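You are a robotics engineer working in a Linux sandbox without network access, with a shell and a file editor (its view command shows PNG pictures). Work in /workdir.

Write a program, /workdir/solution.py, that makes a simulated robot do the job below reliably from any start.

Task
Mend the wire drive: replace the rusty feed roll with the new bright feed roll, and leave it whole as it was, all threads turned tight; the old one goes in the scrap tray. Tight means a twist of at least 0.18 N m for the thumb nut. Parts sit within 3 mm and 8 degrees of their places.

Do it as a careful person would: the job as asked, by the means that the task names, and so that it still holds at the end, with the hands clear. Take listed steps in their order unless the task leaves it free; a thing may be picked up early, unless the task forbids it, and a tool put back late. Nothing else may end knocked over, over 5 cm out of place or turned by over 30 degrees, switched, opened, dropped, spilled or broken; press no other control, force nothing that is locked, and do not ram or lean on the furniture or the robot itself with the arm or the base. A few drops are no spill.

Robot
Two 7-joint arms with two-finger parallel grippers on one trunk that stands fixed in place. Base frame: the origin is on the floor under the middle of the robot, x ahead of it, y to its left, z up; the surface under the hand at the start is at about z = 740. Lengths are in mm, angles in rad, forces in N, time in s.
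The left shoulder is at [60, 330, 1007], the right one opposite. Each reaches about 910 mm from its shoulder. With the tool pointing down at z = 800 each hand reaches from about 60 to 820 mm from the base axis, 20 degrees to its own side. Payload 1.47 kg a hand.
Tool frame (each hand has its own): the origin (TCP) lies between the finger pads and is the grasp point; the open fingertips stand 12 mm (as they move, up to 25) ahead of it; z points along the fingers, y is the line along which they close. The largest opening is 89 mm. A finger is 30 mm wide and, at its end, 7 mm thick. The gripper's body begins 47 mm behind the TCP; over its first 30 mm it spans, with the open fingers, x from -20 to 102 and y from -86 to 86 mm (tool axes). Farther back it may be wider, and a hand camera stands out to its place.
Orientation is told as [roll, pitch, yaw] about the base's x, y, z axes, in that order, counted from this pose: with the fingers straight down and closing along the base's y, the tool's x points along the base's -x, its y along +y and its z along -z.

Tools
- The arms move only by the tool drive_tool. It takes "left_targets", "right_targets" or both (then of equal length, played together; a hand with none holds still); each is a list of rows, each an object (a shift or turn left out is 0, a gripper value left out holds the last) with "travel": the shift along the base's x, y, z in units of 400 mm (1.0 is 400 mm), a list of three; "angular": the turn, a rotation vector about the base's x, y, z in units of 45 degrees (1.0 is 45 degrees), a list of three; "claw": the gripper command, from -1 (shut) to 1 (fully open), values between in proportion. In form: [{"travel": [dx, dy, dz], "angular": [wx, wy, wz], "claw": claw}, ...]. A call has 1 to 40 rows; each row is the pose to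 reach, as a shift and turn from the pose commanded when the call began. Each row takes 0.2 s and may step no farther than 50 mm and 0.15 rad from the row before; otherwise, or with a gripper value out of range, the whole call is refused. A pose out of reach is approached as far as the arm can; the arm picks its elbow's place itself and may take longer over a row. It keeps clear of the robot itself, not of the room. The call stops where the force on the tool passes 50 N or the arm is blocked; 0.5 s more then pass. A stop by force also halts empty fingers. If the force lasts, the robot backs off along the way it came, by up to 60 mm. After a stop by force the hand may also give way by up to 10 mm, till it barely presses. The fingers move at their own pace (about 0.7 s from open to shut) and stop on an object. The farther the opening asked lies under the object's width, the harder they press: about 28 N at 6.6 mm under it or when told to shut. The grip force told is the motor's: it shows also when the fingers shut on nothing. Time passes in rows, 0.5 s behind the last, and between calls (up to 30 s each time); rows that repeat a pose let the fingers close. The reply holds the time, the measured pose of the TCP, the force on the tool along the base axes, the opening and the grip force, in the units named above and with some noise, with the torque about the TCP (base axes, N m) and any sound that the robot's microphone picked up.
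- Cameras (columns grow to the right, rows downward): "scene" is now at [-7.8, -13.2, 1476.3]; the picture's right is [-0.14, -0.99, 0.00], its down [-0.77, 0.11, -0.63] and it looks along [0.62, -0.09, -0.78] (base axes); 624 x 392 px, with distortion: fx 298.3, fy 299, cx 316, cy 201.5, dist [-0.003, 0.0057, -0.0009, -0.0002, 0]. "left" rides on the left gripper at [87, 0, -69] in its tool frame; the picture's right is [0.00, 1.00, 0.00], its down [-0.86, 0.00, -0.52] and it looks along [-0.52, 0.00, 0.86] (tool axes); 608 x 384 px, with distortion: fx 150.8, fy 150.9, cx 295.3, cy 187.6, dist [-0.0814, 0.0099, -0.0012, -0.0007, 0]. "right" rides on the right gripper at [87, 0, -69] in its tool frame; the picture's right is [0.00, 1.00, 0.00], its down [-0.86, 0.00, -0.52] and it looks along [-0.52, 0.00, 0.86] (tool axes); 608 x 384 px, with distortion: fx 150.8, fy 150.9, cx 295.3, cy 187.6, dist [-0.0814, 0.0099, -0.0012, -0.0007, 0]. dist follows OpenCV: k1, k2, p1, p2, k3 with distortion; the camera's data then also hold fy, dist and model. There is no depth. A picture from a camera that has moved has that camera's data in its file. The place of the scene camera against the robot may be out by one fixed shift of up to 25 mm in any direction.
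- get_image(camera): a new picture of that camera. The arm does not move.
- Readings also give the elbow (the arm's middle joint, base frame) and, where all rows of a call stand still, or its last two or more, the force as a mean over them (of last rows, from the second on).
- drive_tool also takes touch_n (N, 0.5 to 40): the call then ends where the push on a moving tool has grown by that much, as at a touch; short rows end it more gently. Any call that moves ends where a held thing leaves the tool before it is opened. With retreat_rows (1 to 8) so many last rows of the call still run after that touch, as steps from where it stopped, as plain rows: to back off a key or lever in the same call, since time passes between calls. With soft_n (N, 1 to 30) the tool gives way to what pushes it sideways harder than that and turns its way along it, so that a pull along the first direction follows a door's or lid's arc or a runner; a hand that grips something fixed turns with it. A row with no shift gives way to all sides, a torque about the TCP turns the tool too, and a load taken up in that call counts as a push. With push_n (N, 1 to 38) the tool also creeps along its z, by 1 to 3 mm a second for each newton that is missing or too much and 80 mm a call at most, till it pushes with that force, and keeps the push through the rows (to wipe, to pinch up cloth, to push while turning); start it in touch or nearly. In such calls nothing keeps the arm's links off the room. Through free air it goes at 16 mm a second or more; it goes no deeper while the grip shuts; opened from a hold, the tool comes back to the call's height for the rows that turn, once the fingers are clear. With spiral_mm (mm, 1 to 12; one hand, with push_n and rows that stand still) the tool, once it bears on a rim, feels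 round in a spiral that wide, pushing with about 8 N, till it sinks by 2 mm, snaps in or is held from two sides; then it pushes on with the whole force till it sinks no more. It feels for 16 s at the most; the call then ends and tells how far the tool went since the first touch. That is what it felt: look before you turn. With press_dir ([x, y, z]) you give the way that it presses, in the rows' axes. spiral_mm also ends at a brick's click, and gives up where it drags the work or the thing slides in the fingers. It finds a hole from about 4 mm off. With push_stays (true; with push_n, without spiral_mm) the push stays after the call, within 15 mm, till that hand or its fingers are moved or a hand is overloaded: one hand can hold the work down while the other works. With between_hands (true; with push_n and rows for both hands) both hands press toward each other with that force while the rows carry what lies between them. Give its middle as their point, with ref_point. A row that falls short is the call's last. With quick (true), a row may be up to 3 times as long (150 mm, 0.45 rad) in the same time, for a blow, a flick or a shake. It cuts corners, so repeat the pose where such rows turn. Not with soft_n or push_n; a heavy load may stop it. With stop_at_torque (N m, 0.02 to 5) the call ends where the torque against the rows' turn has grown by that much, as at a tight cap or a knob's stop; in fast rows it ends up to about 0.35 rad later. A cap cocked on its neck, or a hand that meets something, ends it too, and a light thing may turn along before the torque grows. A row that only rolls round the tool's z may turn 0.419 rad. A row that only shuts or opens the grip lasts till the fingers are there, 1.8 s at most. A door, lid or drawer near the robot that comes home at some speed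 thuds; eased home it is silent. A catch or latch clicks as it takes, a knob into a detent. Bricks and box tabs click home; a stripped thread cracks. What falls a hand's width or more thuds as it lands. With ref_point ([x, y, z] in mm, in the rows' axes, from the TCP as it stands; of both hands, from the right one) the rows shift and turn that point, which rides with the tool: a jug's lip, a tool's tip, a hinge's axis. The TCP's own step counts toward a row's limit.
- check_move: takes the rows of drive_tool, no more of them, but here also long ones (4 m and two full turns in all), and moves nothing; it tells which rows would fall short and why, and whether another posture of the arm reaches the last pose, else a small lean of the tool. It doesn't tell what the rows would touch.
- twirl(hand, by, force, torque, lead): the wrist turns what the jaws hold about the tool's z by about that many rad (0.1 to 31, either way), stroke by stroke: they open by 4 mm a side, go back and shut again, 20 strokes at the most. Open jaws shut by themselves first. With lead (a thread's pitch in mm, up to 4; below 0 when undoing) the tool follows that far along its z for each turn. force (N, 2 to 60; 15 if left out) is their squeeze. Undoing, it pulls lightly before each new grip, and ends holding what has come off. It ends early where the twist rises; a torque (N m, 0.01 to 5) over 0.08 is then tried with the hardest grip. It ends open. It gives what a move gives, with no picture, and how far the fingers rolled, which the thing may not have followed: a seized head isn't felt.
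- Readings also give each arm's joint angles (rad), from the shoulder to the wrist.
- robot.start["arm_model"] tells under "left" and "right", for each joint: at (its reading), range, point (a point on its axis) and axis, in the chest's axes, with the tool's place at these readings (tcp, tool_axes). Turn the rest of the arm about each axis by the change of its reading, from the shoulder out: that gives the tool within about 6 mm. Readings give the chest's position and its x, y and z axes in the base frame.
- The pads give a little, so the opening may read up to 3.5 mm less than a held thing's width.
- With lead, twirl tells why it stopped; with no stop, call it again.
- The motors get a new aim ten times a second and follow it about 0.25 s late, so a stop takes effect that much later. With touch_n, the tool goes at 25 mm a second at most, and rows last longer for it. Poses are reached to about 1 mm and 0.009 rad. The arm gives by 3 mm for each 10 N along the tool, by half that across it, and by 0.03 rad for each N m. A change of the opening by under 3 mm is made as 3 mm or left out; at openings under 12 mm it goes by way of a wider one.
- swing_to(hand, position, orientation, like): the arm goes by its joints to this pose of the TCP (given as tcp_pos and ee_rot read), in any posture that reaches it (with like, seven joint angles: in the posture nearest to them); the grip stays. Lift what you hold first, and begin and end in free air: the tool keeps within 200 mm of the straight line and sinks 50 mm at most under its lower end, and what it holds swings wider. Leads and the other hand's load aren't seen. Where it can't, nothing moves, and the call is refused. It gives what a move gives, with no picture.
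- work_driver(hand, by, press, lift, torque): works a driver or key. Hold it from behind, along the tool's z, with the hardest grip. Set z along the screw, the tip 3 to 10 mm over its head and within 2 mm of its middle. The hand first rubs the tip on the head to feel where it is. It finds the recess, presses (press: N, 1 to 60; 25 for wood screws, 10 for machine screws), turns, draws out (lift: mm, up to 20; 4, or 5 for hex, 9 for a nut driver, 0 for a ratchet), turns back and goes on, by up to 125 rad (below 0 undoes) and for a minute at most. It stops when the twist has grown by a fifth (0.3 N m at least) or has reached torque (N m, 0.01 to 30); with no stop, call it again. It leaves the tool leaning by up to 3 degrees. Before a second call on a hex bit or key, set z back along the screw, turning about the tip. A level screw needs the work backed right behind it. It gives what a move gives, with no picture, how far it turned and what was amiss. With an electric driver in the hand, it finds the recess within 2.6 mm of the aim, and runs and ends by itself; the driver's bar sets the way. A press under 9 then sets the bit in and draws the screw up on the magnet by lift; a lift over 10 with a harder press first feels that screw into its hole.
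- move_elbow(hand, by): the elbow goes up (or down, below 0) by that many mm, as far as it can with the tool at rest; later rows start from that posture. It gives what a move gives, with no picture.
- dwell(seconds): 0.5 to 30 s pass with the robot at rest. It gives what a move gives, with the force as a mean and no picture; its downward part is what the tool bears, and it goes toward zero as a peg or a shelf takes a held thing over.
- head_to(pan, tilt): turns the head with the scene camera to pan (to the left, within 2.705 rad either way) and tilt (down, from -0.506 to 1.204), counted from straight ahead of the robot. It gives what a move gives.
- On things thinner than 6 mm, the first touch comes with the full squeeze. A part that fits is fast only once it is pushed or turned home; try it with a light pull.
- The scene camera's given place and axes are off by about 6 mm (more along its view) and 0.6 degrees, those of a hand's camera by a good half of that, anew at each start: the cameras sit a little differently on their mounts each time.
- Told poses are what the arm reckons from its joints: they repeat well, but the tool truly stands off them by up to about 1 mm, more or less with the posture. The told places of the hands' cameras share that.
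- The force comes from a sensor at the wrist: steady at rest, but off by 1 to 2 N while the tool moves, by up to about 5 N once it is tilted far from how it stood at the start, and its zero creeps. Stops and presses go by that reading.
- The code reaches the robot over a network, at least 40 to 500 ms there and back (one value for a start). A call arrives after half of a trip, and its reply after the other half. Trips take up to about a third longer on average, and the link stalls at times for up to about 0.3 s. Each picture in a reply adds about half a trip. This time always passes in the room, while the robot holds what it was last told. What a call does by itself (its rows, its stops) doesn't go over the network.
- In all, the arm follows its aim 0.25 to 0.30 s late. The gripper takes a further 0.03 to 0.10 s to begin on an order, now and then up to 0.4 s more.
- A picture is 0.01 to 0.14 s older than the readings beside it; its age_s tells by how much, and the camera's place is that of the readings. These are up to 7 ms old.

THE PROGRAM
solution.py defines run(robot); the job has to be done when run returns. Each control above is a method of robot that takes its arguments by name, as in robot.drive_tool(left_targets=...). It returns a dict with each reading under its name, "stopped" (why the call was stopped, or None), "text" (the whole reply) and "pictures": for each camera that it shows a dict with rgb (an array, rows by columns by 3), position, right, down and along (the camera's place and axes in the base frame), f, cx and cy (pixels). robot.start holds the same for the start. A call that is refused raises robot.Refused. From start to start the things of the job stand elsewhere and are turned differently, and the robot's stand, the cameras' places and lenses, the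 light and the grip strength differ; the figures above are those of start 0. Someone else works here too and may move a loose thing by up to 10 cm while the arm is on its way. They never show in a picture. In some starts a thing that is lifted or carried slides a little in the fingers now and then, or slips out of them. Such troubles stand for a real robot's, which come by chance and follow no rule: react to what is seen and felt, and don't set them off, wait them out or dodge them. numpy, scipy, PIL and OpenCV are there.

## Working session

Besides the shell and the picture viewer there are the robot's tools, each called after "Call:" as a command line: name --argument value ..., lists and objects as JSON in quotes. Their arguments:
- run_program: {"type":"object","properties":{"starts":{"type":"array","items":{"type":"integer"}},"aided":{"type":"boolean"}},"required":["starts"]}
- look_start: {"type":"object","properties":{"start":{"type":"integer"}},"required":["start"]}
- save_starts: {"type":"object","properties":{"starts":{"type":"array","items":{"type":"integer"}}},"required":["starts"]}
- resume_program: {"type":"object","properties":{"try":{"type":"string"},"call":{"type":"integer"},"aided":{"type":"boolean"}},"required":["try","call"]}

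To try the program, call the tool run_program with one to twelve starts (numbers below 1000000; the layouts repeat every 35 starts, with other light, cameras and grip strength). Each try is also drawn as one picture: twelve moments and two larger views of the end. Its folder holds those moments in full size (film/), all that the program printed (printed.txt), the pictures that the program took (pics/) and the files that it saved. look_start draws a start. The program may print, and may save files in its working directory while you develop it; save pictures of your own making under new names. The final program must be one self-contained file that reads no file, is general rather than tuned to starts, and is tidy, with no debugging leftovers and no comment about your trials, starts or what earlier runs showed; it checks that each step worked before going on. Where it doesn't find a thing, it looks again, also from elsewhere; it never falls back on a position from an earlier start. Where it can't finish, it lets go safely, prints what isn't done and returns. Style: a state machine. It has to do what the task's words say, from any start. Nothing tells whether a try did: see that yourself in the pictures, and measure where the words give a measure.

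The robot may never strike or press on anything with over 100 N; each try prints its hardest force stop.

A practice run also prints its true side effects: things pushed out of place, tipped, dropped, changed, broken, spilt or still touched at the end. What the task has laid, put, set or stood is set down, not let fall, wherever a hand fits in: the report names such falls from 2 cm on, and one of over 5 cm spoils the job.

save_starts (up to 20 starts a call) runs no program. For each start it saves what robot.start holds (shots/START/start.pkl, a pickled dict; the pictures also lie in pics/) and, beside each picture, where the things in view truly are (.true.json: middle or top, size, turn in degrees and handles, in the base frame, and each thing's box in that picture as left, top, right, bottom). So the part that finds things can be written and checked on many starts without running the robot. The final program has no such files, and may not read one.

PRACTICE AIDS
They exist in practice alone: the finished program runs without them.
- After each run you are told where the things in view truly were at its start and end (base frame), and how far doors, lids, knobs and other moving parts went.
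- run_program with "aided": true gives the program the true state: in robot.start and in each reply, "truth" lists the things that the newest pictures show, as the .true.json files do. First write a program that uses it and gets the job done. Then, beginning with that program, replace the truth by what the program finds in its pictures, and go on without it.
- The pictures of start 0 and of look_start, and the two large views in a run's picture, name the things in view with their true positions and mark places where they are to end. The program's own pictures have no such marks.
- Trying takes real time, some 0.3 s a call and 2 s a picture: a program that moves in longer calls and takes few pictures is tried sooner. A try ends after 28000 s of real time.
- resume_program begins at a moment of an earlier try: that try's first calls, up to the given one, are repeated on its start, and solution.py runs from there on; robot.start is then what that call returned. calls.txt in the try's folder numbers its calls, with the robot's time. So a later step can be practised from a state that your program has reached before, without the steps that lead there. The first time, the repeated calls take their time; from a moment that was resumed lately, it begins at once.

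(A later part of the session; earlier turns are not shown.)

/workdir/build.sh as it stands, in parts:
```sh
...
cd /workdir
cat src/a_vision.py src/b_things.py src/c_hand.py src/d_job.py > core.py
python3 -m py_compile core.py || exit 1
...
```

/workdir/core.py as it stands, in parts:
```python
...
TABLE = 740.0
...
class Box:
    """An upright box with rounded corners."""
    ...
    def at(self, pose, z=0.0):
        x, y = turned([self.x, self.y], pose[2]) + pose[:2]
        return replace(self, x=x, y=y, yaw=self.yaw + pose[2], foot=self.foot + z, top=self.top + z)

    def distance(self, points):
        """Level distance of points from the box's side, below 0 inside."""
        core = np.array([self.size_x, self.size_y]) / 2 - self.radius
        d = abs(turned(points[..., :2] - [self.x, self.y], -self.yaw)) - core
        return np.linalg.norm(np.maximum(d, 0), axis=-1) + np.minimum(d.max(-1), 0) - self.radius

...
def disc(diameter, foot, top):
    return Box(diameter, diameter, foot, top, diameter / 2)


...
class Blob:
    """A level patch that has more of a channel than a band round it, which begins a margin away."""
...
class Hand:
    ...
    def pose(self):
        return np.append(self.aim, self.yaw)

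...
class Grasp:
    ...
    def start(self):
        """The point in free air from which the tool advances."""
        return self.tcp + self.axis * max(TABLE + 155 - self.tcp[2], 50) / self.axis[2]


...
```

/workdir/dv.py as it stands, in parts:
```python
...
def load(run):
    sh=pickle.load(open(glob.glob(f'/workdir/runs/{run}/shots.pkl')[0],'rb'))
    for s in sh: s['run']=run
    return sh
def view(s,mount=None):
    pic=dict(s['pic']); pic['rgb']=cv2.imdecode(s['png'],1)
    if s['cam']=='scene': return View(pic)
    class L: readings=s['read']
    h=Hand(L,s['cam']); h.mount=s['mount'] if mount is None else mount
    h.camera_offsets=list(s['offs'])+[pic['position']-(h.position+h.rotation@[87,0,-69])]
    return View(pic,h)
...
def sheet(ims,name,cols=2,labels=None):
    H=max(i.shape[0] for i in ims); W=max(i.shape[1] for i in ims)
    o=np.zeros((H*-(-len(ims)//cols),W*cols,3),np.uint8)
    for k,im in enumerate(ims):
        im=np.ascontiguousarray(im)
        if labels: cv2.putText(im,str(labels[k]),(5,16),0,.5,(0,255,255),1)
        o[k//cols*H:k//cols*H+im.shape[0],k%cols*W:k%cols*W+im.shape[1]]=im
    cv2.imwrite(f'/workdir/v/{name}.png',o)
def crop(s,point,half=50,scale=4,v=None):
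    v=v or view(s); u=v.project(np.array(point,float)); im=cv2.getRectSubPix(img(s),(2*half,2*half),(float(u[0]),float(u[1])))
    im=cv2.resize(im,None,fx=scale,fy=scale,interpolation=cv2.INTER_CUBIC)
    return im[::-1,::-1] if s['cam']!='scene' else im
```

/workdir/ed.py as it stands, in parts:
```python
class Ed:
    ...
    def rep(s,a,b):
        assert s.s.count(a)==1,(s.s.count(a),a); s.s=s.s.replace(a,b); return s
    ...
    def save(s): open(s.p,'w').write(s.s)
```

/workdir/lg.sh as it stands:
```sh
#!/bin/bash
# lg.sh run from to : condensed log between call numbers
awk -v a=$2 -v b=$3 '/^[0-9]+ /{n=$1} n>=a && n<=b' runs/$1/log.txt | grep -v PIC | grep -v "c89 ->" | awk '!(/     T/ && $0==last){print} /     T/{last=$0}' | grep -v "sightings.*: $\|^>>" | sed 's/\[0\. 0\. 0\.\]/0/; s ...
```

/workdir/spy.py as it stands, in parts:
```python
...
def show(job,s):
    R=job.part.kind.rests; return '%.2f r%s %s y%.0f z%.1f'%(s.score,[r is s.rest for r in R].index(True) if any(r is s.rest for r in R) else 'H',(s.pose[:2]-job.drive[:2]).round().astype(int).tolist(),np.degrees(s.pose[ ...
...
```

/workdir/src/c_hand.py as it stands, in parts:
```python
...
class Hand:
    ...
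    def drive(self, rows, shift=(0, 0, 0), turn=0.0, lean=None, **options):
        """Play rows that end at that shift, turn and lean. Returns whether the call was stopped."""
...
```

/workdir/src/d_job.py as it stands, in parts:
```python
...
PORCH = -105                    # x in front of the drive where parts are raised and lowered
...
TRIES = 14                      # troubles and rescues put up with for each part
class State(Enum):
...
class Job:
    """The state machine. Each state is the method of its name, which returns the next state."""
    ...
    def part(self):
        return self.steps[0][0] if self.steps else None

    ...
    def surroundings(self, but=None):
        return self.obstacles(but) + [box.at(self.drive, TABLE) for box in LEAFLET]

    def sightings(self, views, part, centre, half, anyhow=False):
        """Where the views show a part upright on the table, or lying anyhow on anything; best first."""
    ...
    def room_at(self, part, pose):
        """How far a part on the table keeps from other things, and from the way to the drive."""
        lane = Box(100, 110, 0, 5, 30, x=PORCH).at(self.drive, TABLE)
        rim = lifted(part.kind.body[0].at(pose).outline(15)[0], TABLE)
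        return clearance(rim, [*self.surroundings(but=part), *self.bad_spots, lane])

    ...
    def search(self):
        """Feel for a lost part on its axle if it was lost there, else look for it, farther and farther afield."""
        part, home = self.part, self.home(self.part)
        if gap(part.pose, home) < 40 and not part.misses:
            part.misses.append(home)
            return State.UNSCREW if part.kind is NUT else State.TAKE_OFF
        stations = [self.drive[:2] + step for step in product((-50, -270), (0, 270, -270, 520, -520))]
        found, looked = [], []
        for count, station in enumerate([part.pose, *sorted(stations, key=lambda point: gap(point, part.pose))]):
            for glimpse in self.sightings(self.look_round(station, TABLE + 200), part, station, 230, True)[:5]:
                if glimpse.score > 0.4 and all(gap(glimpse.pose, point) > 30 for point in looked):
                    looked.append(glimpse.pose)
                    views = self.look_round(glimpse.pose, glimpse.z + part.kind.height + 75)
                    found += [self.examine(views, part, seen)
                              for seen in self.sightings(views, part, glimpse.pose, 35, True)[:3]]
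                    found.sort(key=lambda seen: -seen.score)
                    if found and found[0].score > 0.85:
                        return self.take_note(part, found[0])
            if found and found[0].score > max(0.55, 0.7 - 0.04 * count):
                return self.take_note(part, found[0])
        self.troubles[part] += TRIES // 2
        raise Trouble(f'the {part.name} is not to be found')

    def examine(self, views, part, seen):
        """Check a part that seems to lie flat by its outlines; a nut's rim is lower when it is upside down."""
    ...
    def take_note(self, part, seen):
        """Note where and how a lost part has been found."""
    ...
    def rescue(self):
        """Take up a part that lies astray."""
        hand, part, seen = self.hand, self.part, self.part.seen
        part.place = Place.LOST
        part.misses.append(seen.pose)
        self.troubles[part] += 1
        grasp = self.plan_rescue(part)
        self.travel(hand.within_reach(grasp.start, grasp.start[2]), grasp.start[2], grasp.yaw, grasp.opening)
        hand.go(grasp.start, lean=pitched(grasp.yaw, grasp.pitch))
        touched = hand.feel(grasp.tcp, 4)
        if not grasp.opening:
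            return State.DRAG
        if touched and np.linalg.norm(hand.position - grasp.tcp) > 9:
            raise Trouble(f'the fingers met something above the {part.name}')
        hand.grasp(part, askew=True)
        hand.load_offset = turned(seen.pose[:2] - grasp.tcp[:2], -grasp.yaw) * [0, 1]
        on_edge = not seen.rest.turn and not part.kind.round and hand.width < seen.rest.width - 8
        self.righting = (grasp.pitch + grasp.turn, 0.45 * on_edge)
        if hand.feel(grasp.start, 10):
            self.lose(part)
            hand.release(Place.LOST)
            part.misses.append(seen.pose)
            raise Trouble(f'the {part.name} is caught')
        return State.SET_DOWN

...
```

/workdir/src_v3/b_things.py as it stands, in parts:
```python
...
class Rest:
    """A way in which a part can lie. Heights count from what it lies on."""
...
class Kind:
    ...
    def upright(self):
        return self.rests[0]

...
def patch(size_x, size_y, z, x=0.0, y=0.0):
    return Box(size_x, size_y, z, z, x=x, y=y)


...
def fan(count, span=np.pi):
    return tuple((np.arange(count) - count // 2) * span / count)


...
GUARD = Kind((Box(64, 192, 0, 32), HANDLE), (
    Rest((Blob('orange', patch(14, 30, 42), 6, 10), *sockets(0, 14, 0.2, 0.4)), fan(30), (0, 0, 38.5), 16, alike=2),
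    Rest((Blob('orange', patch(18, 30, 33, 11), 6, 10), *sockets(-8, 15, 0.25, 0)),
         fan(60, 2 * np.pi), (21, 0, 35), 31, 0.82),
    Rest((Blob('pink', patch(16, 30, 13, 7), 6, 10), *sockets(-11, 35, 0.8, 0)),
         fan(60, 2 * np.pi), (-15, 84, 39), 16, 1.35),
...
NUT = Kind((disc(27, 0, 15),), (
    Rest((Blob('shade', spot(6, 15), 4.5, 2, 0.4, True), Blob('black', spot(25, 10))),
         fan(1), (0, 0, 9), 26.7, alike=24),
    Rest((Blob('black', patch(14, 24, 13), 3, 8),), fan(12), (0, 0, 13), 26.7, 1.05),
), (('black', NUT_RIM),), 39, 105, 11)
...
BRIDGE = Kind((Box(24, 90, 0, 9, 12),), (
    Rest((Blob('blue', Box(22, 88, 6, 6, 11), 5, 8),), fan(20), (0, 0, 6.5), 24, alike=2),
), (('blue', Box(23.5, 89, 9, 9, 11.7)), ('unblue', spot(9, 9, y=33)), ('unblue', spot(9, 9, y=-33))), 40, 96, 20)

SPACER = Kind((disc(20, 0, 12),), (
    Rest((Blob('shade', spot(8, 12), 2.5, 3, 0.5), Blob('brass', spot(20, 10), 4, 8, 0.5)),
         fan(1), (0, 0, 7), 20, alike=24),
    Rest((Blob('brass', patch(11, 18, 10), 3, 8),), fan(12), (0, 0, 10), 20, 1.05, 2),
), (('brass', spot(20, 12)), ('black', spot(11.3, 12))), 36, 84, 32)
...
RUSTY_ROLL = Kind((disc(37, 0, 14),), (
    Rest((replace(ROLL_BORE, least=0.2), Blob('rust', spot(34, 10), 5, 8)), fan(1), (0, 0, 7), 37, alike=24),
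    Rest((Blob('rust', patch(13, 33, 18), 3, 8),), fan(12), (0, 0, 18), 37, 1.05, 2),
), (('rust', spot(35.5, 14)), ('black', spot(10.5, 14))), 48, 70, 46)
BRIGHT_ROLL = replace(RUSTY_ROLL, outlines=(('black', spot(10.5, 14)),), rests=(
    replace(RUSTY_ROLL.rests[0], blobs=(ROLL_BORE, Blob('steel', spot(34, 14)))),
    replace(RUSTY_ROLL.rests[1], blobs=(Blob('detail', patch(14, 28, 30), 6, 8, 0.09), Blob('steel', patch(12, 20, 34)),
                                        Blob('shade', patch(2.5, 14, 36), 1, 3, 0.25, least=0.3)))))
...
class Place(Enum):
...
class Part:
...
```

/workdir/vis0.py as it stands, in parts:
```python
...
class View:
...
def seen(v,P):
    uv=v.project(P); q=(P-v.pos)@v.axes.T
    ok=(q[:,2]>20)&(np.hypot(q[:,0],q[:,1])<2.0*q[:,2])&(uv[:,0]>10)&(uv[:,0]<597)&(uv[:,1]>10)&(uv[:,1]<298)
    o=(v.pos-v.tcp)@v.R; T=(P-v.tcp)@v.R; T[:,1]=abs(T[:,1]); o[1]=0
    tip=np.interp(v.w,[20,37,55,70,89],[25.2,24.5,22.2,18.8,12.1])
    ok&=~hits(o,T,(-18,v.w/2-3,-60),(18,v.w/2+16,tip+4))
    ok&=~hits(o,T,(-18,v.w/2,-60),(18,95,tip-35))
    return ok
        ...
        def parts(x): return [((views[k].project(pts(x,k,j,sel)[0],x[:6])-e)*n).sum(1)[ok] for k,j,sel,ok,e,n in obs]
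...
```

Call:
run_program --starts '[70,71,72,73,74,75]' --aided true

```text
start 70: the program ran to its end; ended at 738 s after 430 calls; force stops 0; side effects: none; picture: runs/026_start70/film.png
truly, at the start (base frame, mm): bright feed roll middle [618.0, 83.0, 817.0], turned -90.0 degrees; bright feed roll middle [487.0, 140.0, 747.0], turned -28.0 degrees; axle bridge middle [618.0, 50.0, 841.0], turned -90.0 degrees; thumb nut middle [618.0, 83.0, 853.0], turned -90.0 degrees; thumb nut middle [618.0, 17.0, 853.0], turned -90.0 degrees; finger guard middle [610.0, 50.0, 865.0], turned -90.0 degrees; rusty feed roll middle [618.0, 17.0, 817.0], turned -90.0 degrees; scrap top [588.0, -210.0, 744.0], turned -90.0 degrees; scrap tray middle [588.0, -210.0, 755.0], turned -90.0 degrees
truly, at the end (base frame, mm): bright feed roll middle [618.0, 83.0, 817.0], turned -90.0 degrees; brass spacer middle [618.0, 83.0, 830.0], turned -90.0 degrees; bright feed roll middle [487.0, 140.0, 747.0], turned -28.0 degrees; brass spacer middle [618.0, 17.0, 830.0], turned -90.0 degrees; axle bridge middle [403.0, 55.0, 744.0], turned -103.0 degrees; thumb nut middle [508.0, 230.0, 747.0], turned 179.0 degrees; thumb nut middle [493.0, -71.0, 747.0], turned -170.0 degrees; finger guard middle [373.0, 21.0, 765.0], turned -90.0 degrees; rusty feed roll middle [618.0, 17.0, 817.0], turned -90.0 degrees; scrap top [588.0, -210.0, 744.0], turned -90.0 degrees; scrap tray middle [588.0, -210.0, 755.0], turned -90.0 degrees
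!! 78 lay the left thumb nut has left the fingers
  seen 99 1.48 r0 [-105, 35] y136 z-0.9 ASTRAY
  seen 125 1.49 r0 [-109, 180] y-103 z-0.4 TABLE
PUT axle bridge -75 20 0.3 190 801.5
  seen 208 1.20 r0 [-75, 17] y-8 z-0.4 ASTRAY
  seen 230 1.28 r0 [-127, -14] y-188 z-0.4 ASTRAY
!! 235 rescue the fingers shut to 0.0 mm on the axle bridge
!! 332 search the axle bridge is not to be found
!! 430 search the axle bridge is not to be found
left: 9

start 71: the program ran to its end; ended at 326 s after 151 calls; force stops 0; side effects: none; picture: runs/026_start71/film.png
truly, at the start (base frame, mm): bright feed roll middle [668.0, 133.0, 817.0], turned -90.0 degrees; bright feed roll middle [485.0, 234.0, 747.0], turned 111.0 degrees; axle bridge middle [668.0, 100.0, 841.0], turned -90.0 degrees; thumb nut middle [668.0, 133.0, 853.0], turned -90.0 degrees; thumb nut middle [668.0, 67.0, 853.0], turned -90.0 degrees; finger guard middle [660.0, 100.0, 865.0], turned -90.0 degrees; rusty feed roll middle [668.0, 67.0, 817.0], turned -90.0 degrees; scrap top [638.0, -160.0, 744.0], turned -90.0 degrees
truly, at the end (base frame, mm): bright feed roll middle [668.0, 133.0, 817.0], turned -90.0 degrees; brass spacer middle [668.0, 133.0, 830.0], turned -90.0 degrees; bright feed roll middle [485.0, 234.0, 747.0], turned 111.0 degrees; brass spacer middle [668.0, 67.0, 830.0], turned -90.0 degrees; axle bridge middle [528.0, -140.0, 744.0], turned -90.0 degrees; thumb nut middle [603.0, 295.0, 747.0], turned -169.0 degrees; thumb nut middle [543.0, -20.0, 747.0], turned -171.0 degrees; finger guard middle [423.0, 70.0, 765.0], turned -90.0 degrees; rusty feed roll middle [668.0, 67.0, 817.0], turned -90.0 degrees; scrap top [638.0, -160.0, 744.0], turned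 -90.0 degrees
left: 0

start 72: the program ran to its end; ended at 646 s after 358 calls; force stops 0; side effects: none; picture: runs/026_start72/film.png
truly, at the start (base frame, mm): bright feed roll middle [668.0, 83.0, 817.0], turned -90.0 degrees; bright feed roll middle [504.0, 161.0, 747.0], turned 137.0 degrees; axle bridge middle [668.0, 50.0, 841.0], turned -90.0 degrees; thumb nut middle [668.0, 83.0, 853.0], turned -90.0 degrees; thumb nut middle [668.0, 17.0, 853.0], turned -90.0 degrees; finger guard middle [660.0, 50.0, 865.0], turned -90.0 degrees; rusty feed roll middle [668.0, 17.0, 817.0], turned -90.0 degrees; scrap top [638.0, -210.0, 744.0], turned -90.0 degrees; scrap tray middle [638.0, -210.0, 755.0], turned -90.0 degrees
truly, at the end (base frame, mm): bright feed roll middle [668.0, 83.0, 817.0], turned -90.0 degrees; brass spacer middle [668.0, 83.0, 830.0], turned -90.0 degrees; bright feed roll middle [504.0, 161.0, 747.0], turned 137.0 degrees; brass spacer middle [668.0, 17.0, 830.0], turned -90.0 degrees; axle bridge middle [602.0, -43.0, 752.0], turned -97.0 degrees; thumb nut middle [602.0, 245.0, 747.0], turned -173.0 degrees; thumb nut middle [543.0, -71.0, 747.0], turned -170.0 degrees; finger guard middle [422.0, 5.0, 765.0], turned -90.0 degrees; rusty feed roll middle [668.0, 17.0, 817.0], turned -90.0 degrees; scrap top [638.0, -210.0, 744.0], turned -90.0 degrees
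PUT axle bridge -72 -90 0 145 802.2
!! 252 search the axle bridge is not to be found
!! 358 search the axle bridge is not to be found
left: 9

start 73: the program ran to its end; ended at 390 s after 206 calls; force stops 0; side effects: none; picture: runs/026_start73/film.png
truly, at the start (base frame, mm): bright feed roll middle [668.0, -17.0, 817.0], turned -90.0 degrees; bright feed roll middle [528.0, -116.0, 747.0], turned -73.0 degrees; axle bridge middle [668.0, -50.0, 841.0], turned -90.0 degrees; thumb nut middle [668.0, -17.0, 853.0], turned -90.0 degrees; thumb nut middle [668.0, -83.0, 853.0], turned -90.0 degrees; finger guard middle [660.0, -50.0, 865.0], turned -90.0 degrees; rusty feed roll middle [668.0, -83.0, 817.0], turned -90.0 degrees; scrap top [638.0, -310.0, 744.0], turned -90.0 degrees; scrap tray middle [638.0, -310.0, 755.0], turned -90.0 degrees
truly, at the end (base frame, mm): bright feed roll middle [668.0, -17.0, 817.0], turned -90.0 degrees; brass spacer middle [668.0, -17.0, 830.0], turned -90.0 degrees; bright feed roll middle [528.0, -116.0, 747.0], turned -73.0 degrees; brass spacer middle [668.0, -83.0, 830.0], turned -90.0 degrees; axle bridge middle [438.0, -155.0, 744.0], turned -74.0 degrees; thumb nut middle [543.0, 71.0, 747.0], turned -118.0 degrees; thumb nut middle [527.0, -199.0, 747.0], turned -170.0 degrees; finger guard middle [318.0, 25.0, 765.0], turned -64.0 degrees; rusty feed roll middle [668.0, -83.0, 817.0], turned -90.0 degrees; scrap top [638.0, -310.0, 744.0], turned -90.0 degrees
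!! 20 lay the finger guard did not meet the table where it should
  seen 42 1.15 r0 [-350, 75] y-334 z-0.7 TABLE
PUT axle bridge -60 10 0 160 826.0
  seen 178 1.20 r0 [-141, 10] y-357 z-0.6 ASTRAY
  seen 204 1.24 r0 [-230, -106] y-344 z-1.0 TABLE
left: 0

start 74: the program ran to its end; ended at 460 s after 213 calls; force stops 0; side effects: none; picture: runs/026_start74/film.png
truly, at the start (base frame, mm): bright feed roll middle [618.0, 33.0, 817.0], turned -90.0 degrees; bright feed roll middle [535.0, 220.0, 747.0], turned -179.0 degrees; axle bridge middle [618.0, 0.0, 841.0], turned -90.0 degrees; thumb nut middle [618.0, 33.0, 853.0], turned -90.0 degrees; thumb nut middle [618.0, -33.0, 853.0], turned -90.0 degrees; finger guard middle [610.0, 0.0, 865.0], turned -90.0 degrees; rusty feed roll middle [618.0, -33.0, 817.0], turned -90.0 degrees; scrap top [588.0, -260.0, 744.0], turned -90.0 degrees
truly, at the end (base frame, mm): bright feed roll middle [618.0, 33.0, 817.0], turned -90.0 degrees; brass spacer middle [618.0, 33.0, 830.0], turned -90.0 degrees; bright feed roll middle [535.0, 220.0, 747.0], turned -179.0 degrees; brass spacer middle [618.0, -33.0, 830.0], turned -90.0 degrees; axle bridge middle [628.0, 240.0, 744.0], turned -109.0 degrees; thumb nut middle [493.0, 121.0, 747.0], turned -171.0 degrees; thumb nut middle [493.0, -121.0, 747.0], turned -170.0 degrees; finger guard middle [373.0, 2.0, 765.0], turned -90.0 degrees; rusty feed roll middle [618.0, -33.0, 817.0], turned -90.0 degrees; scrap top [588.0, -260.0, 744.0], turned -90.0 degrees; scrap tray middle [588.0, -260.0, 755.0], turned -90.0 degrees
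PUT axle bridge -78 70 0 145 802.1
  seen 163 1.19 r0 [-78, 70] y-180 z-0.6 ASTRAY
  seen 185 1.22 r0 [-107, 21] y-181 z-0.8 ASTRAY
  seen 211 1.10 r0 [10, 240] y-200 z-0.7 TABLE
left: 0

start 75: the program ran to its end; ended at 469 s after 232 calls; force stops 0; side effects: none; picture: runs/026_start75/film.png
truly, at the start (base frame, mm): bright feed roll middle [618.0, 133.0, 817.0], turned -90.0 degrees; bright feed roll middle [586.0, 296.0, 747.0], turned -141.0 degrees; axle bridge middle [618.0, 100.0, 841.0], turned -90.0 degrees; thumb nut middle [618.0, 133.0, 853.0], turned -90.0 degrees; thumb nut middle [618.0, 67.0, 853.0], turned -90.0 degrees; finger guard middle [610.0, 100.0, 865.0], turned -90.0 degrees; rusty feed roll middle [618.0, 67.0, 817.0], turned -90.0 degrees; scrap top [588.0, -160.0, 744.0], turned -90.0 degrees; scrap tray middle [588.0, -160.0, 755.0], turned -90.0 degrees
truly, at the end (base frame, mm): bright feed roll middle [618.0, 133.0, 817.0], turned -90.0 degrees; brass spacer middle [618.0, 133.0, 830.0], turned -90.0 degrees; bright feed roll middle [586.0, 296.0, 747.0], turned -141.0 degrees; brass spacer middle [618.0, 67.0, 830.0], turned -90.0 degrees; axle bridge middle [492.0, 333.0, 744.0], turned -98.0 degrees; thumb nut middle [493.0, 220.0, 747.0], turned -166.0 degrees; thumb nut middle [493.0, -20.0, 747.0], turned -170.0 degrees; finger guard middle [372.0, 26.0, 765.0], turned -90.0 degrees; rusty feed roll middle [618.0, 67.0, 817.0], turned -90.0 degrees; scrap top [588.0, -160.0, 744.0], turned -90.0 degrees; scrap tray middle [588.0, -160.0, 755.0], turned -90.0 degrees
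!! 78 lay the left thumb nut has left the fingers
  seen 98 1.41 r0 [-125, 120] y116 z-0.9 TABLE
PUT axle bridge -78 70 0 163 802.2
  seen 181 1.12 r0 [-72, 71] y-175 z-0.4 ASTRAY
  seen 204 1.16 r0 [-93, 21] y-175 z-0.8 ASTRAY
  seen 232 1.16 r0 [-126, 233] y-188 z-1.0 TABLE
left: 0
```

```bash
cd /workdir && ./lg.sh 026_start70 205 275 | cut -c1-200 | head -70
```

```text
 T [('axle b', [543.0, 67.0, 744.0], -97.0, 0)]
 sightings 1s: 1.14 r0 [-75, 16] y-10 z0.0
 seen 1.20 r0 [-75, 17] y-8 z-0.4 ASTRAY
## RESCUE axle bridge
 plan 1s Grasp(cost=(7.27731075356741), tcp=([543.25, 66.29, 771.07]), yaw=np.float64(-0.13106324399485558), pitch=0.0, opening=0.0, turn=0.0)
209 L t391 6r d[-1.2 0.8 19. ] a-0.42 c0 -> [542.9, 66.6, 895.1] [-0.004, -0.003, -0.126] F [0.1, 0.7, 0.0] Tz 0.0 w 0.0 j7 -2.2 
210 L t392 2r d[ 0. -0. 0.] a0.00 -> [543.0, 66.7, 895.2] [-0.004, -0.003, -0.126] F [0.1, 0.8, 0.0] Tz -0.01 w 0.0 j7 -2.2 
211 L t399 31r d[ 0. 0. -123.9] a0.00 touch_n=4 -> [543.7, 66.1, 773.6] [-0.004, -0.002, -0.134] F [0.1, 1.0, 0.3] Tz 0.0 w 0.0 j7 -2.1  31 (left hand): TOUCH
## DRAG axle bridge
212 L t402 13r d[-52. -30. 0.] a0.00 push_n=5 press_dir=[0, 0, -1] -> [491.8, 35.1, 773.6] [-0.005, -0.003, -0.134] F [0.4, 0.7, 5.2] Tz -0.03 w 0.0 j7 -2.0 
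213 L t404 3r d[0. 0. 3.1] a0.00 -> [491.0, 36.5, 773.4] [-0.004, -0.002, -0.134] F [0.0, 0.3, -0.2] Tz 0.01 w 0.0 j7 -2.0 
214 L t407 13r d[ 0. 0. 50.] a0.00 touch_n=10 -> [491.3, 36.6, 823.7] [-0.004, -0.002, -0.134] F [0.0, 0.6, -0.3] Tz 0.0 w 0.0 j7 -2.1 
## SEARCH axle bridge
 T [('axle b', [491.0, 36.0, 744.0], -97.0, 0)]
 sightings 3s: 1.21 r0 [-127, -15] y-188 z0.0
 sightings 0s: 1.20 r0 [-127, -13] y-188 z0.0
 seen 1.28 r0 [-127, -14] y-188 z-0.4 ASTRAY
## RESCUE axle bridge
 plan 0s Grasp(cost=(0.11054636496834212), tcp=([491.05, 35.59, 766.1 ]), yaw=np.float64(1.4369052578500043), pitch=0.0, opening=40, turn=0.0)
231 L t432 10r d[ 0.1 1.1 71. ] a1.25 c40 -> [491.2, 35.1, 894.7] [-0.002, 0.0, 1.436] F [-0.2, 0.5, -0.2] Tz 0.0 w 39.7 j7 -0.6 
232 L t434 2r d[ 0. -0. 0.] a0.00 -> [491.2, 35.1, 894.6] [0.0, 0.0, 1.435] F [-0.2, 0.6, -0.1] Tz 0.0 w 39.7 j7 -0.6 
233 L t441 33r d[ 0. 0. -128.9] a0.00 touch_n=4 -> [491.1, 35.6, 766.1] [0.0, 0.0, 1.435] F [-0.3, 0.6, -0.2] Tz -0.01 w 39.7 j7 -0.5 
234 L t442 1r d0 a0.00 c0 -> [491.0, 35.6, 766.0] [0.0, 0.0, 1.435] F [-0.2, 0.7, -0.1] Tz 0.0 w 0.0 j7 -0.5 
235 L t443 1r d0 a0.00 c40 -> [491.0, 35.6, 766.0] [0.0, 0.0, 1.435] F [-0.2, 0.4, -0.2] Tz -0.01 w 40.0 j7 -0.5 
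!! TROUBLE the fingers shut to 0.0 mm on the axle bridge
## RECOVER axle bridge
236 L t447 15r d[ 0. 0. 60.] a0.00 touch_n=15 -> [491.4, 35.6, 825.6] [-0.002, 0.0, 1.435] F [0.1, 0.4, -0.2] Tz -0.01 w 40.0 j7 -0.5 
## SEARCH axle bridge
 T [('axle b', [403.0, 55.0, 744.0], -103.0, 0)]
261 L t485 16r d[ 72.2 230.4 20. ] a-3.15 -> [420.4, 280.0, 960.0] [0.004, -0.004, 1.571] F [-0.1, 0.2, -0.2] Tz 0.0 w 89.0 j7 -0.7 
262 L t489 swing_to -> [329.4, 320.0, 1080.1] [-0.002, 0.0, 1.571] F [-0.5, 0.4, 0.1] Tz -0.01 w 89.0 j7 -1.6 
 sightings 2s: 0.31 r0 [-195, -41] y-188 z32.0
```

```bash
cd /workdir && ./lg.sh 026_start72 145 200 | cut -c1-200 | head -30; python3 - <<'E'
import sys; sys.path.insert(0,'/workdir')
from dv import *
sh=[s for s in load('026_start72') if s['state']=='search'][:4]
s2=[s for s in load('026_start70') if s['n']>236][:4]
sheet([crop(s,(602,-43,748),70,3) for s in sh]+[crop(s,(403,55,748),70,3) for s in s2],'a',4)
E
```

```text
145 L t298 18r d[ 0. 0. -68.] a0.00 touch_n=3 -> [594.5, -41.8, 802.2] [-0.004, -0.005, 1.567] F [-0.4, -3.2, 0.6] Tz -0.15 w 24.0 j7 -1.0  18 (left hand): TOUCH
146 L t299 1r d0 a0.00 c33 -> [592.5, -42.6, 800.6] [-0.002, -0.002, 1.566] F [-3.3, -4.4, -0.8] Tz -0.25 w 32.7 j7 -1.0 
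## RECOVER axle bridge
147 L t300 15r d[ 0. 0. 60.] a0.00 touch_n=15 -> [593.0, -42.1, 804.1] [0.011, -0.009, 1.559] F [-0.2, -1.7, -0.5] Tz -0.06 w 33.2 j7 -1.0  4 (left hand): TOUCH
## SEARCH axle bridge
149 L t305 2r d[ 2.5 2.9 -0.4] a0.00 -> [592.7, -42.5, 940.5] [0.009, -0.005, 0.166] F [0.3, -0.7, -0.3] Tz -0.01 w 88.8 j7 -2.3 
 T [('axle b', [602.0, -43.0, 752.0], -97.0, 90)]
 sightings 3s: 0.55 r0 [-65, -93] y-9 z6.0
 sightings 1s: 0.56 r0 [-65, -93] y-9 z6.0
 sightings 3s: 0.57 r0 [-66, -92] y-9 z6.0
173 L t344 17r d[-197.7 229.6 20. ] a-3.46 -> [420.0, 280.0, 959.7] [0.009, 0.0, 1.564] F [0.2, -0.6, -0.1] Tz 0.0 w 88.8 j7 -0.9 
174 L t346 swing_to -> [329.5, 320.3, 1080.2] [0.0, -0.002, 1.571] F [0.1, -0.7, -0.1] Tz -0.01 w 88.8 j7 -1.5 
 sightings 2s: 0.42 r0 [-62, -90] y-9 z6.0
 sightings 3s: 1.23 r0 [-60, -96] y-9 z0.0
 sightings 3s: 1.02 r0 [-58, -88] y-9 z0.0
199 R t388 14r d[ 22.3 -60.4 20. ] a3.61 -> [419.3, -280.1, 960.1] [0.007, 0.002, -1.574] F [0.2, -0.2, -0.2] Tz 0.02 w 88.8 j7 -1.4 
200 R t390 swing_to -> [329.9, -319.8, 1080.0] [0.004, 0.005, -1.572] F [0.0, -0.3, -0.5] Tz 0.01 w 88.8 j7 -1.6 
```

View /workdir/v/a.png

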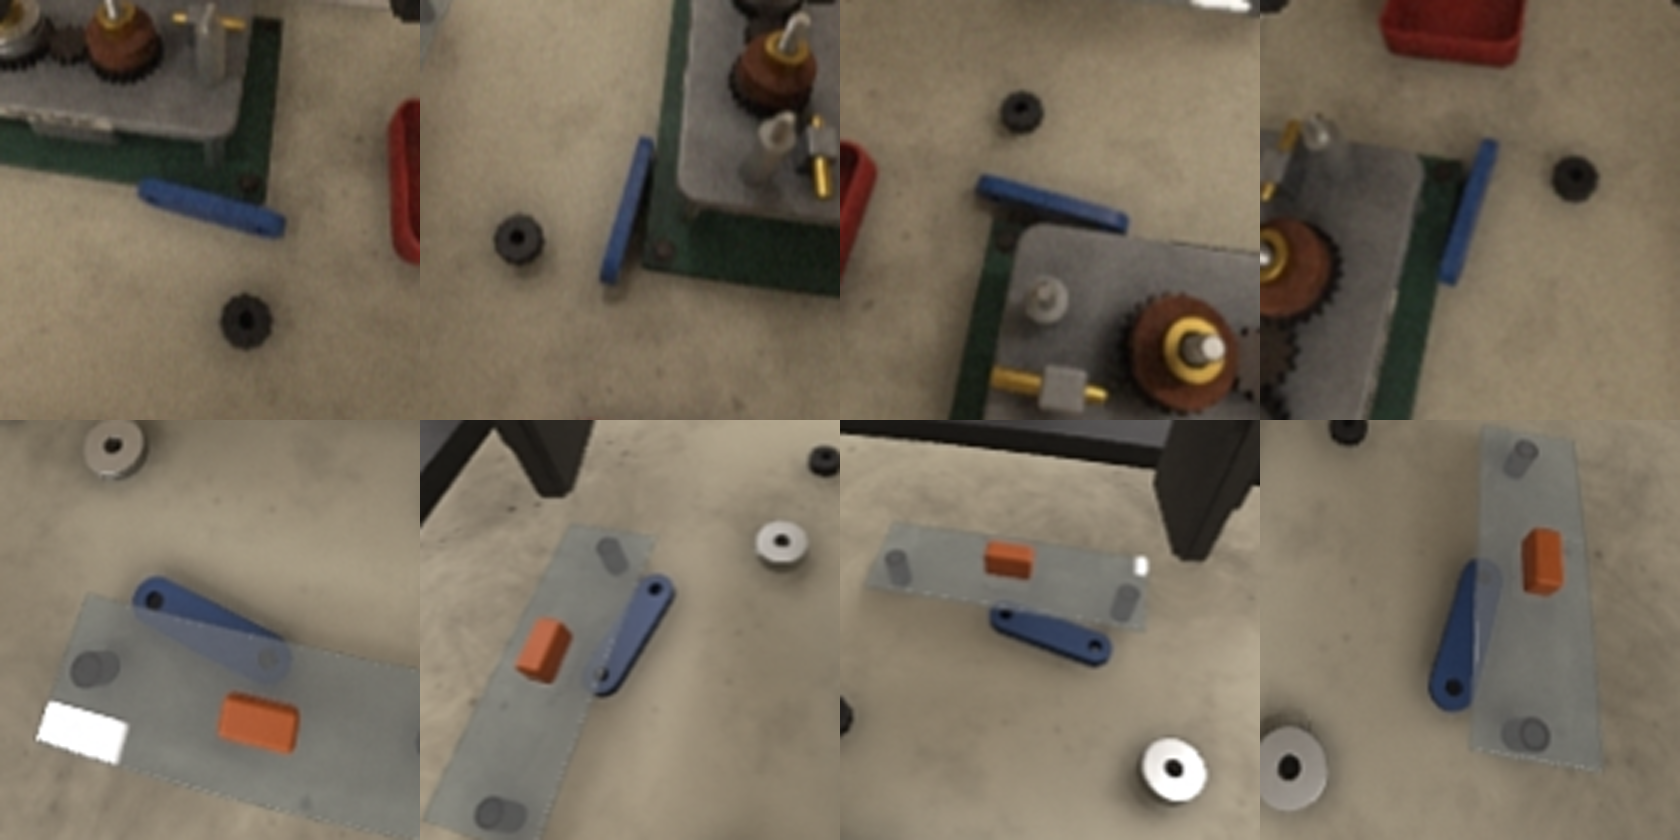

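```bash
cd /workdir && python3 - <<'E'
from ed import Ed
Ed('b_things.py').rep('''fan(20), (0, 0, 6.5), 24, alike=2),
''','''fan(20), (0, 0, 6.5), 24, alike=2),
    Rest((Blob('blue', patch(8, 76, 20), 3, 8),), fan(30), (0, 0, 18), 9, alike=2),
''').save()
e=Ed('d_job.py')
e.rep("hand.width < seen.rest.width - 8","hand.width < part.kind.upright.width - 8")
e.rep('''        """How far a part on the table keeps from other things, and from the way to the drive."""
        lane = Box(100, 110, 0, 5, 30, x=PORCH).at(self.drive, TABLE)
''','''        """How far a part on the table keeps from other things, seen or lost, and from the way to the drive."""
        lane = Box(100, 110, 0, 5, 30, x=PORCH).at(self.drive, TABLE)
        lost = [disc(220, 0, 5).at(other.pose, TABLE) for other in self.parts if other.place is Place.LOST]
''')
e.rep("[*self.surroundings(but=part), *self.bad_spots, lane])","[*self.surroundings(but=part), *self.bad_spots, *lost, lane])")
e.rep('''                return self.take_note(part, found[0])
        self.troubles[part] += TRIES // 2
''','''                return self.take_note(part, found[0])
            if self.guard.place is Place.TABLE and GUARD.body[0].at(self.guard.pose).distance(part.pose) < 110:
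                self.steps[:0] = [(self.guard, Place.HAND), (self.guard, Place.TABLE)]      # it may hide the part
                return State.NEXT
        self.troubles[part] += TRIES // 3
''')
e.save()
E
./build.sh dev; python3 - <<'E'
import sys; sys.path.insert(0,'/workdir')
from dv import *
import spy
def mk(s):
    class R: start=s['read']
    j=Job(R); j.drive=s['drive']; j.tray=s['tray']; K=dict(guard=GUARD,nut=NUT,bridge=BRIDGE,spacer=SPACER,rusty=RUSTY_ROLL,bright=BRIGHT_ROLL)
    j.parts=[Part(n,K[k],h,Place[p],pose) for n,k,h,p,pose in s['parts']]; j.guard=j.parts[0]; j.steps=[([p for p in j.parts if p.name==s['part']][0],Place.TABLE)]
    return j
for run,lo,hi in (('026_start72',148,172),('026_start74',147,215),('026_start73',160,206)):
    sh=[s for s in load(run) if s['state']=='search' and lo<s['n']<=hi]
    for i in range(0,len(sh)-3,4):
        g=sh[i:i+4]; j=mk(g[0]); V=[view(s) for s in g]
        S=j.sightings(V,j.part,g[0]['read'][g[0]['cam']+'_tcp_pos'],120,True)
        print(run,g[0]['n'],[spy.show(j,j.examine(V,j.part,s)) for s in S[:3]])
E
```

```text
026_start72 150 ['1.05 r1 [-67, -95] y-6 z0.0', '0.38 r0 [-65, -93] y-9 z6.0']
026_start72 158 ['1.04 r1 [-67, -95] y-6 z0.0', '0.36 r0 [-65, -93] y-9 z6.0']
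026_start72 166 ['1.14 r1 [-67, -92] y-6 z0.0', '0.40 r0 [-67, -94] y-9 z6.0']
026_start74 149 ['1.21 r0 [-79, 70] y-180 z-0.1', '0.79 r1 [-79, 70] y-180 z4.7']
026_start74 157 ['1.19 r0 [-78, 70] y-180 z-0.6', '0.74 r1 [-78, 70] y-180 z0.0']
026_start74 171 ['1.25 r0 [-107, 21] y-181 z-0.4', '0.83 r1 [-106, 20] y-180 z0.0']
026_start74 179 ['1.22 r0 [-107, 21] y-181 z-0.8', '0.78 r1 [-107, 20] y-180 z0.0']
026_start74 197 ['1.25 r0 [10, 240] y-200 z0.2', '0.81 r1 [10, 239] y-199 z0.0']
026_start74 205 ['1.10 r0 [10, 240] y-200 z-0.7', '0.74 r1 [10, 241] y-199 z0.0']
026_start73 164 ['1.14 r0 [-141, 10] y-357 z-0.6', '0.75 r1 [-136, 8] y-360 z0.0']
026_start73 172 ['1.21 r0 [-141, 10] y-357 z-0.6', '0.77 r1 [-141, 8] y-360 z0.0']
026_start73 190 ['1.29 r0 [-230, -106] y-344 z-1.0', '0.86 r1 [-230, -105] y-344 z0.0']
026_start73 198 ['1.25 r0 [-230, -106] y-344 z-1.0', '0.78 r1 [-230, -105] y-344 z0.0']
```

```bash
cd /workdir && (echo "SEED=1; SPOTS={'bridge':[(-70,0,0),(-78,70,0),(-72,-90,0),(-60,10,0),(20,140,1.57),(20,-140,1.57),(-75,20,0.3)]}; STOP=('spacer','TABLE'); CALLS=600"; cat put.py) > solution.py
```

```text
(no output)
```

Call:
run_program --starts '[70,72,76,77]' --aided true

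```text
start 70: the program ran to its end; ended at 447 s after 226 calls; force stops 0; side effects: none; picture: runs/027_start70/film.png
truly, at the start (base frame, mm): bright feed roll middle [618.0, 83.0, 817.0], turned -90.0 degrees; bright feed roll middle [487.0, 140.0, 747.0], turned -28.0 degrees; axle bridge middle [618.0, 50.0, 841.0], turned -90.0 degrees; thumb nut middle [618.0, 83.0, 853.0], turned -90.0 degrees; thumb nut middle [618.0, 17.0, 853.0], turned -90.0 degrees; finger guard middle [610.0, 50.0, 865.0], turned -90.0 degrees; rusty feed roll middle [618.0, 17.0, 817.0], turned -90.0 degrees; scrap top [588.0, -210.0, 744.0], turned -90.0 degrees; scrap tray middle [588.0, -210.0, 755.0], turned -90.0 degrees
truly, at the end (base frame, mm): bright feed roll middle [618.0, 83.0, 817.0], turned -90.0 degrees; brass spacer middle [618.0, 83.0, 830.0], turned -90.0 degrees; bright feed roll middle [487.0, 140.0, 747.0], turned -28.0 degrees; brass spacer middle [618.0, 17.0, 830.0], turned -90.0 degrees; axle bridge middle [627.0, 304.0, 744.0], turned -108.0 degrees; thumb nut middle [553.0, 245.0, 747.0], turned -118.0 degrees; thumb nut middle [493.0, -69.0, 747.0], turned -118.0 degrees; finger guard middle [373.0, 21.0, 765.0], turned -90.0 degrees; rusty feed roll middle [618.0, 17.0, 817.0], turned -90.0 degrees; scrap top [588.0, -210.0, 744.0], turned -90.0 degrees; scrap tray middle [588.0, -210.0, 755.0], turned -90.0 degrees
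PUT axle bridge -75 20 0.3 133 801.9
  seen 151 1.07 r0 [-72, 21] y-4 z-0.9 ASTRAY
  seen 174 1.19 r0 [-124, -10] y-184 z-0.3 ASTRAY
!! 179 rescue the axle bridge has left the fingers
  seen 198 1.19 r0 [-124, -10] y-9 z-0.1 ASTRAY
  seen 224 1.10 r0 [10, 254] y-198 z-0.4 TABLE
left: 0

start 72: the program ran to its end; ended at 432 s after 208 calls; force stops 0; side effects: none; picture: runs/027_start72/film.png
truly, at the start (base frame, mm): bright feed roll middle [668.0, 83.0, 817.0], turned -90.0 degrees; bright feed roll middle [504.0, 161.0, 747.0], turned 137.0 degrees; axle bridge middle [668.0, 50.0, 841.0], turned -90.0 degrees; thumb nut middle [668.0, 83.0, 853.0], turned -90.0 degrees; thumb nut middle [668.0, 17.0, 853.0], turned -90.0 degrees; finger guard middle [660.0, 50.0, 865.0], turned -90.0 degrees; rusty feed roll middle [668.0, 17.0, 817.0], turned -90.0 degrees; scrap top [638.0, -210.0, 744.0], turned -90.0 degrees; scrap tray middle [638.0, -210.0, 755.0], turned -90.0 degrees
truly, at the end (base frame, mm): bright feed roll middle [668.0, 83.0, 817.0], turned -90.0 degrees; brass spacer middle [668.0, 83.0, 830.0], turned -90.0 degrees; bright feed roll middle [504.0, 161.0, 747.0], turned 137.0 degrees; brass spacer middle [668.0, 17.0, 830.0], turned -90.0 degrees; axle bridge middle [513.0, 275.0, 744.0], turned -107.0 degrees; thumb nut middle [601.0, 244.0, 747.0], turned -171.0 degrees; thumb nut middle [543.0, -70.0, 747.0], turned -118.0 degrees; finger guard middle [423.0, 4.0, 765.0], turned -90.0 degrees; rusty feed roll middle [668.0, 17.0, 817.0], turned -90.0 degrees; scrap top [638.0, -210.0, 744.0], turned -90.0 degrees
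PUT axle bridge -72 -90 0 139 805.4
  seen 157 1.18 r0 [-80, -92] y-182 z-0.2 ASTRAY
  seen 180 1.17 r0 [-110, -40] y-182 z-0.1 ASTRAY
  seen 206 1.06 r0 [-155, 225] y-197 z-0.6 TABLE
left: 0

start 76: the program ran to its end; ended at 412 s after 210 calls; force stops 0; side effects: none; picture: runs/027_start76/film.png
truly, at the start (base frame, mm): bright feed roll middle [618.0, 83.0, 817.0], turned -90.0 degrees; bright feed roll middle [434.0, 241.0, 747.0], turned -123.0 degrees; axle bridge middle [618.0, 50.0, 841.0], turned -90.0 degrees; thumb nut middle [618.0, 83.0, 853.0], turned -90.0 degrees; thumb nut middle [618.0, 17.0, 853.0], turned -90.0 degrees; finger guard middle [610.0, 50.0, 865.0], turned -90.0 degrees; rusty feed roll middle [618.0, 17.0, 817.0], turned -90.0 degrees; scrap top [588.0, -210.0, 744.0], turned -90.0 degrees
truly, at the end (base frame, mm): bright feed roll middle [618.0, 83.0, 817.0], turned -90.0 degrees; brass spacer middle [618.0, 83.0, 830.0], turned -90.0 degrees; bright feed roll middle [434.0, 241.0, 747.0], turned -123.0 degrees; brass spacer middle [618.0, 17.0, 830.0], turned -90.0 degrees; axle bridge middle [537.0, 275.0, 744.0], turned -110.0 degrees; thumb nut middle [493.0, 171.0, 747.0], turned -118.0 degrees; thumb nut middle [493.0, -69.0, 747.0], turned -171.0 degrees; finger guard middle [373.0, 21.0, 765.0], turned -90.0 degrees; rusty feed roll middle [618.0, 17.0, 817.0], turned -90.0 degrees; scrap top [588.0, -210.0, 744.0], turned -90.0 degrees; scrap tray middle [588.0, -210.0, 755.0], turned -90.0 degrees
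PUT axle bridge -72 -90 0 141 808.1
  seen 159 1.23 r0 [-76, -91] y-9 z0.1 ASTRAY
  seen 182 1.24 r0 [-107, -39] y-189 z-0.2 ASTRAY
  seen 208 1.10 r0 [-81, 224] y-200 z-0.2 TABLE
left: 0

start 77: the program ran to its end; ended at 398 s after 211 calls; force stops 0; side effects: none; picture: runs/027_start77/film.png
truly, at the start (base frame, mm): bright feed roll middle [668.0, 83.0, 817.0], turned -90.0 degrees; bright feed roll middle [684.0, 318.0, 747.0], turned 57.0 degrees; axle bridge middle [668.0, 50.0, 841.0], turned -90.0 degrees; thumb nut middle [668.0, 83.0, 853.0], turned -90.0 degrees; thumb nut middle [668.0, 17.0, 853.0], turned -90.0 degrees; finger guard middle [660.0, 50.0, 865.0], turned -90.0 degrees; rusty feed roll middle [668.0, 17.0, 817.0], turned -90.0 degrees; scrap top [638.0, -210.0, 744.0], turned -90.0 degrees
truly, at the end (base frame, mm): bright feed roll middle [668.0, 83.0, 817.0], turned -90.0 degrees; brass spacer middle [668.0, 83.0, 830.0], turned -90.0 degrees; bright feed roll middle [684.0, 318.0, 747.0], turned 57.0 degrees; brass spacer middle [668.0, 17.0, 830.0], turned -90.0 degrees; axle bridge middle [348.0, -55.0, 744.0], turned -90.0 degrees; thumb nut middle [542.0, 201.0, 747.0], turned -170.0 degrees; thumb nut middle [543.0, -100.0, 747.0], turned 142.0 degrees; finger guard middle [458.0, 50.0, 765.0], turned -90.0 degrees; rusty feed roll middle [668.0, 17.0, 817.0], turned -90.0 degrees; scrap top [638.0, -210.0, 744.0], turned -90.0 degrees
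!! 19 lay the finger guard has left the fingers
  seen 38 1.26 r0 [-209, 0] y-180 z-0.5 TABLE
!! 154 lay the right thumb nut has left the fingers
  seen 173 1.46 r0 [-102, -32] y139 z-0.8 ASTRAY
  seen 199 1.49 r0 [-125, -150] y-106 z-0.8 TABLE
left: 0
```

```bash
cd /workdir && cat > under.py <<'E'
"""experiment: the guard is stood over a nut, and the nut is believed 70 mm away"""
import sys; sys.path.insert(0,'/workdir')
import core, spy, numpy as np
from core import *
def run(robot):
    rng=np.random.default_rng(int(abs(robot.start['left_tcp_pos'][0]*1000+robot.start['right_tcp_pos'][1]*77))%100000)
    def prepare(sp,job):
        nxt=job.next; fs=job.free_spot; st=[0]
        def mynext():
            g,n=job.guard,job.nuts[0]
            if st[0]==0 and job.part is job.nuts[1]:
                st[0]=1; job.steps[:0]=[(g,Place.HAND),(g,Place.TABLE)]
                job.free_spot=lambda *a: np.append(n.pose[:2]+[-rng.uniform(0,35),rng.uniform(-30,30)],job.drive[2])
                n.place=Place.TRAY
            elif st[0]==1 and job.part is job.nuts[1]:
                st[0]=2; job.free_spot=fs; job.steps[:0]=[(n,Place.HAND),(n,Place.TABLE)]; n.place=Place.TABLE; n.pose=n.pose+[-20,-75,0]; print('HIDDEN',sp.n)
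            elif st[0]==2 and job.part is job.nuts[1] or sp.n>400: job.steps.clear(); return State.FINISH
            return nxt()
        job.next=mynext
    spy.run(core,robot,prepare)
E
cp under.py solution.py
```

```text
(no output)
```

Call:
run_program --starts '[71,74]' --aided true

```text
start 71: the program ran to its end; ended at 940 s after 405 calls; force stops 0; side effects: none; picture: runs/028_start71/film.png
truly, at the start (base frame, mm): bright feed roll middle [668.0, 133.0, 817.0], turned -90.0 degrees; bright feed roll middle [485.0, 234.0, 747.0], turned 111.0 degrees; axle bridge middle [668.0, 100.0, 841.0], turned -90.0 degrees; thumb nut middle [668.0, 133.0, 853.0], turned -90.0 degrees; thumb nut middle [668.0, 67.0, 853.0], turned -90.0 degrees; finger guard middle [660.0, 100.0, 865.0], turned -90.0 degrees; rusty feed roll middle [668.0, 67.0, 817.0], turned -90.0 degrees; scrap top [638.0, -160.0, 744.0], turned -90.0 degrees
truly, at the end (base frame, mm): bright feed roll middle [668.0, 133.0, 817.0], turned -90.0 degrees; brass spacer middle [668.0, 133.0, 830.0], turned -90.0 degrees; bright feed roll middle [485.0, 234.0, 747.0], turned 111.0 degrees; axle bridge middle [668.0, 100.0, 841.0], turned -90.0 degrees; thumb nut middle [602.0, 296.0, 747.0], turned -111.0 degrees; thumb nut middle [668.0, 67.0, 853.0], turned -90.0 degrees; finger guard middle [574.0, 309.0, 765.0], turned 9.0 degrees; rusty feed roll middle [668.0, 67.0, 817.0], turned -90.0 degrees; scrap top [638.0, -160.0, 744.0], turned -90.0 degrees
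!! 82 lay the finger guard did not meet the table where it should
  seen 104 1.18 r0 [-83, 196] y-170 z-0.3 ASTRAY
  seen 130 1.24 r0 [-95, 187] y-168 z-0.6 ASTRAY
  seen 164 0.75 r3 [-148, 143] y-169 z0.0 ASTRAY
  seen 191 0.93 r2 [-60, 149] y-249 z6.0 ASTRAY
  seen 219 1.35 r0 [-105, 195] y-79 z-0.7 ASTRAY
  seen 245 1.28 r0 [-100, 174] y-168 z-0.2 ASTRAY
  seen 271 1.19 r0 [-82, 193] y-170 z-0.4 ASTRAY
  seen 297 1.26 r0 [-100, 181] y-167 z-0.3 ASTRAY
  seen 323 0.90 r1 [-83, 176] y-170 z0.0 ASTRAY
  seen 350 1.34 r0 [-87, 177] y-82 z-0.3 ASTRAY
  seen 376 0.84 r1 [-81, 176] y-170 z0.0 ASTRAY
  seen 403 1.43 r0 [-93, 209] y-81 z-0.2 ASTRAY
left: 0

start 74: the program ran to its end; ended at 266 s after 131 calls; force stops 0; side effects: none; picture: runs/028_start74/film.png
truly, at the start (base frame, mm): bright feed roll middle [618.0, 33.0, 817.0], turned -90.0 degrees; bright feed roll middle [535.0, 220.0, 747.0], turned -179.0 degrees; axle bridge middle [618.0, 0.0, 841.0], turned -90.0 degrees; thumb nut middle [618.0, 33.0, 853.0], turned -90.0 degrees; thumb nut middle [618.0, -33.0, 853.0], turned -90.0 degrees; finger guard middle [610.0, 0.0, 865.0], turned -90.0 degrees; rusty feed roll middle [618.0, -33.0, 817.0], turned -90.0 degrees; scrap top [588.0, -260.0, 744.0], turned -90.0 degrees
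truly, at the end (base frame, mm): bright feed roll middle [618.0, 33.0, 817.0], turned -90.0 degrees; brass spacer middle [618.0, 33.0, 830.0], turned -90.0 degrees; bright feed roll middle [535.0, 220.0, 747.0], turned -179.0 degrees; axle bridge middle [618.0, 0.0, 841.0], turned -90.0 degrees; thumb nut middle [494.0, 121.0, 747.0], turned -155.0 degrees; thumb nut middle [618.0, -33.0, 853.0], turned -90.0 degrees; finger guard middle [631.0, 361.0, 765.0], turned -90.0 degrees; rusty feed roll middle [618.0, -33.0, 817.0], turned -90.0 degrees; scrap top [588.0, -260.0, 744.0], turned -90.0 degrees; scrap tray middle [588.0, -260.0, 755.0], turned -90.0 degrees
HIDDEN 88
!! 88 find the left thumb nut does not lie as it did
  seen 121 1.51 r0 [-124, 121] y-0 z-1.4 TABLE
left: 0
```

```bash
cd /workdir && (echo "SEED=2; WHAT=['spacer FITTED','bridge FITTED','nut FITTED','guard FITTED']; STOP=None; CALLS=1100"; cat drop2.py) > solution.py
```

```text
(no output)
```

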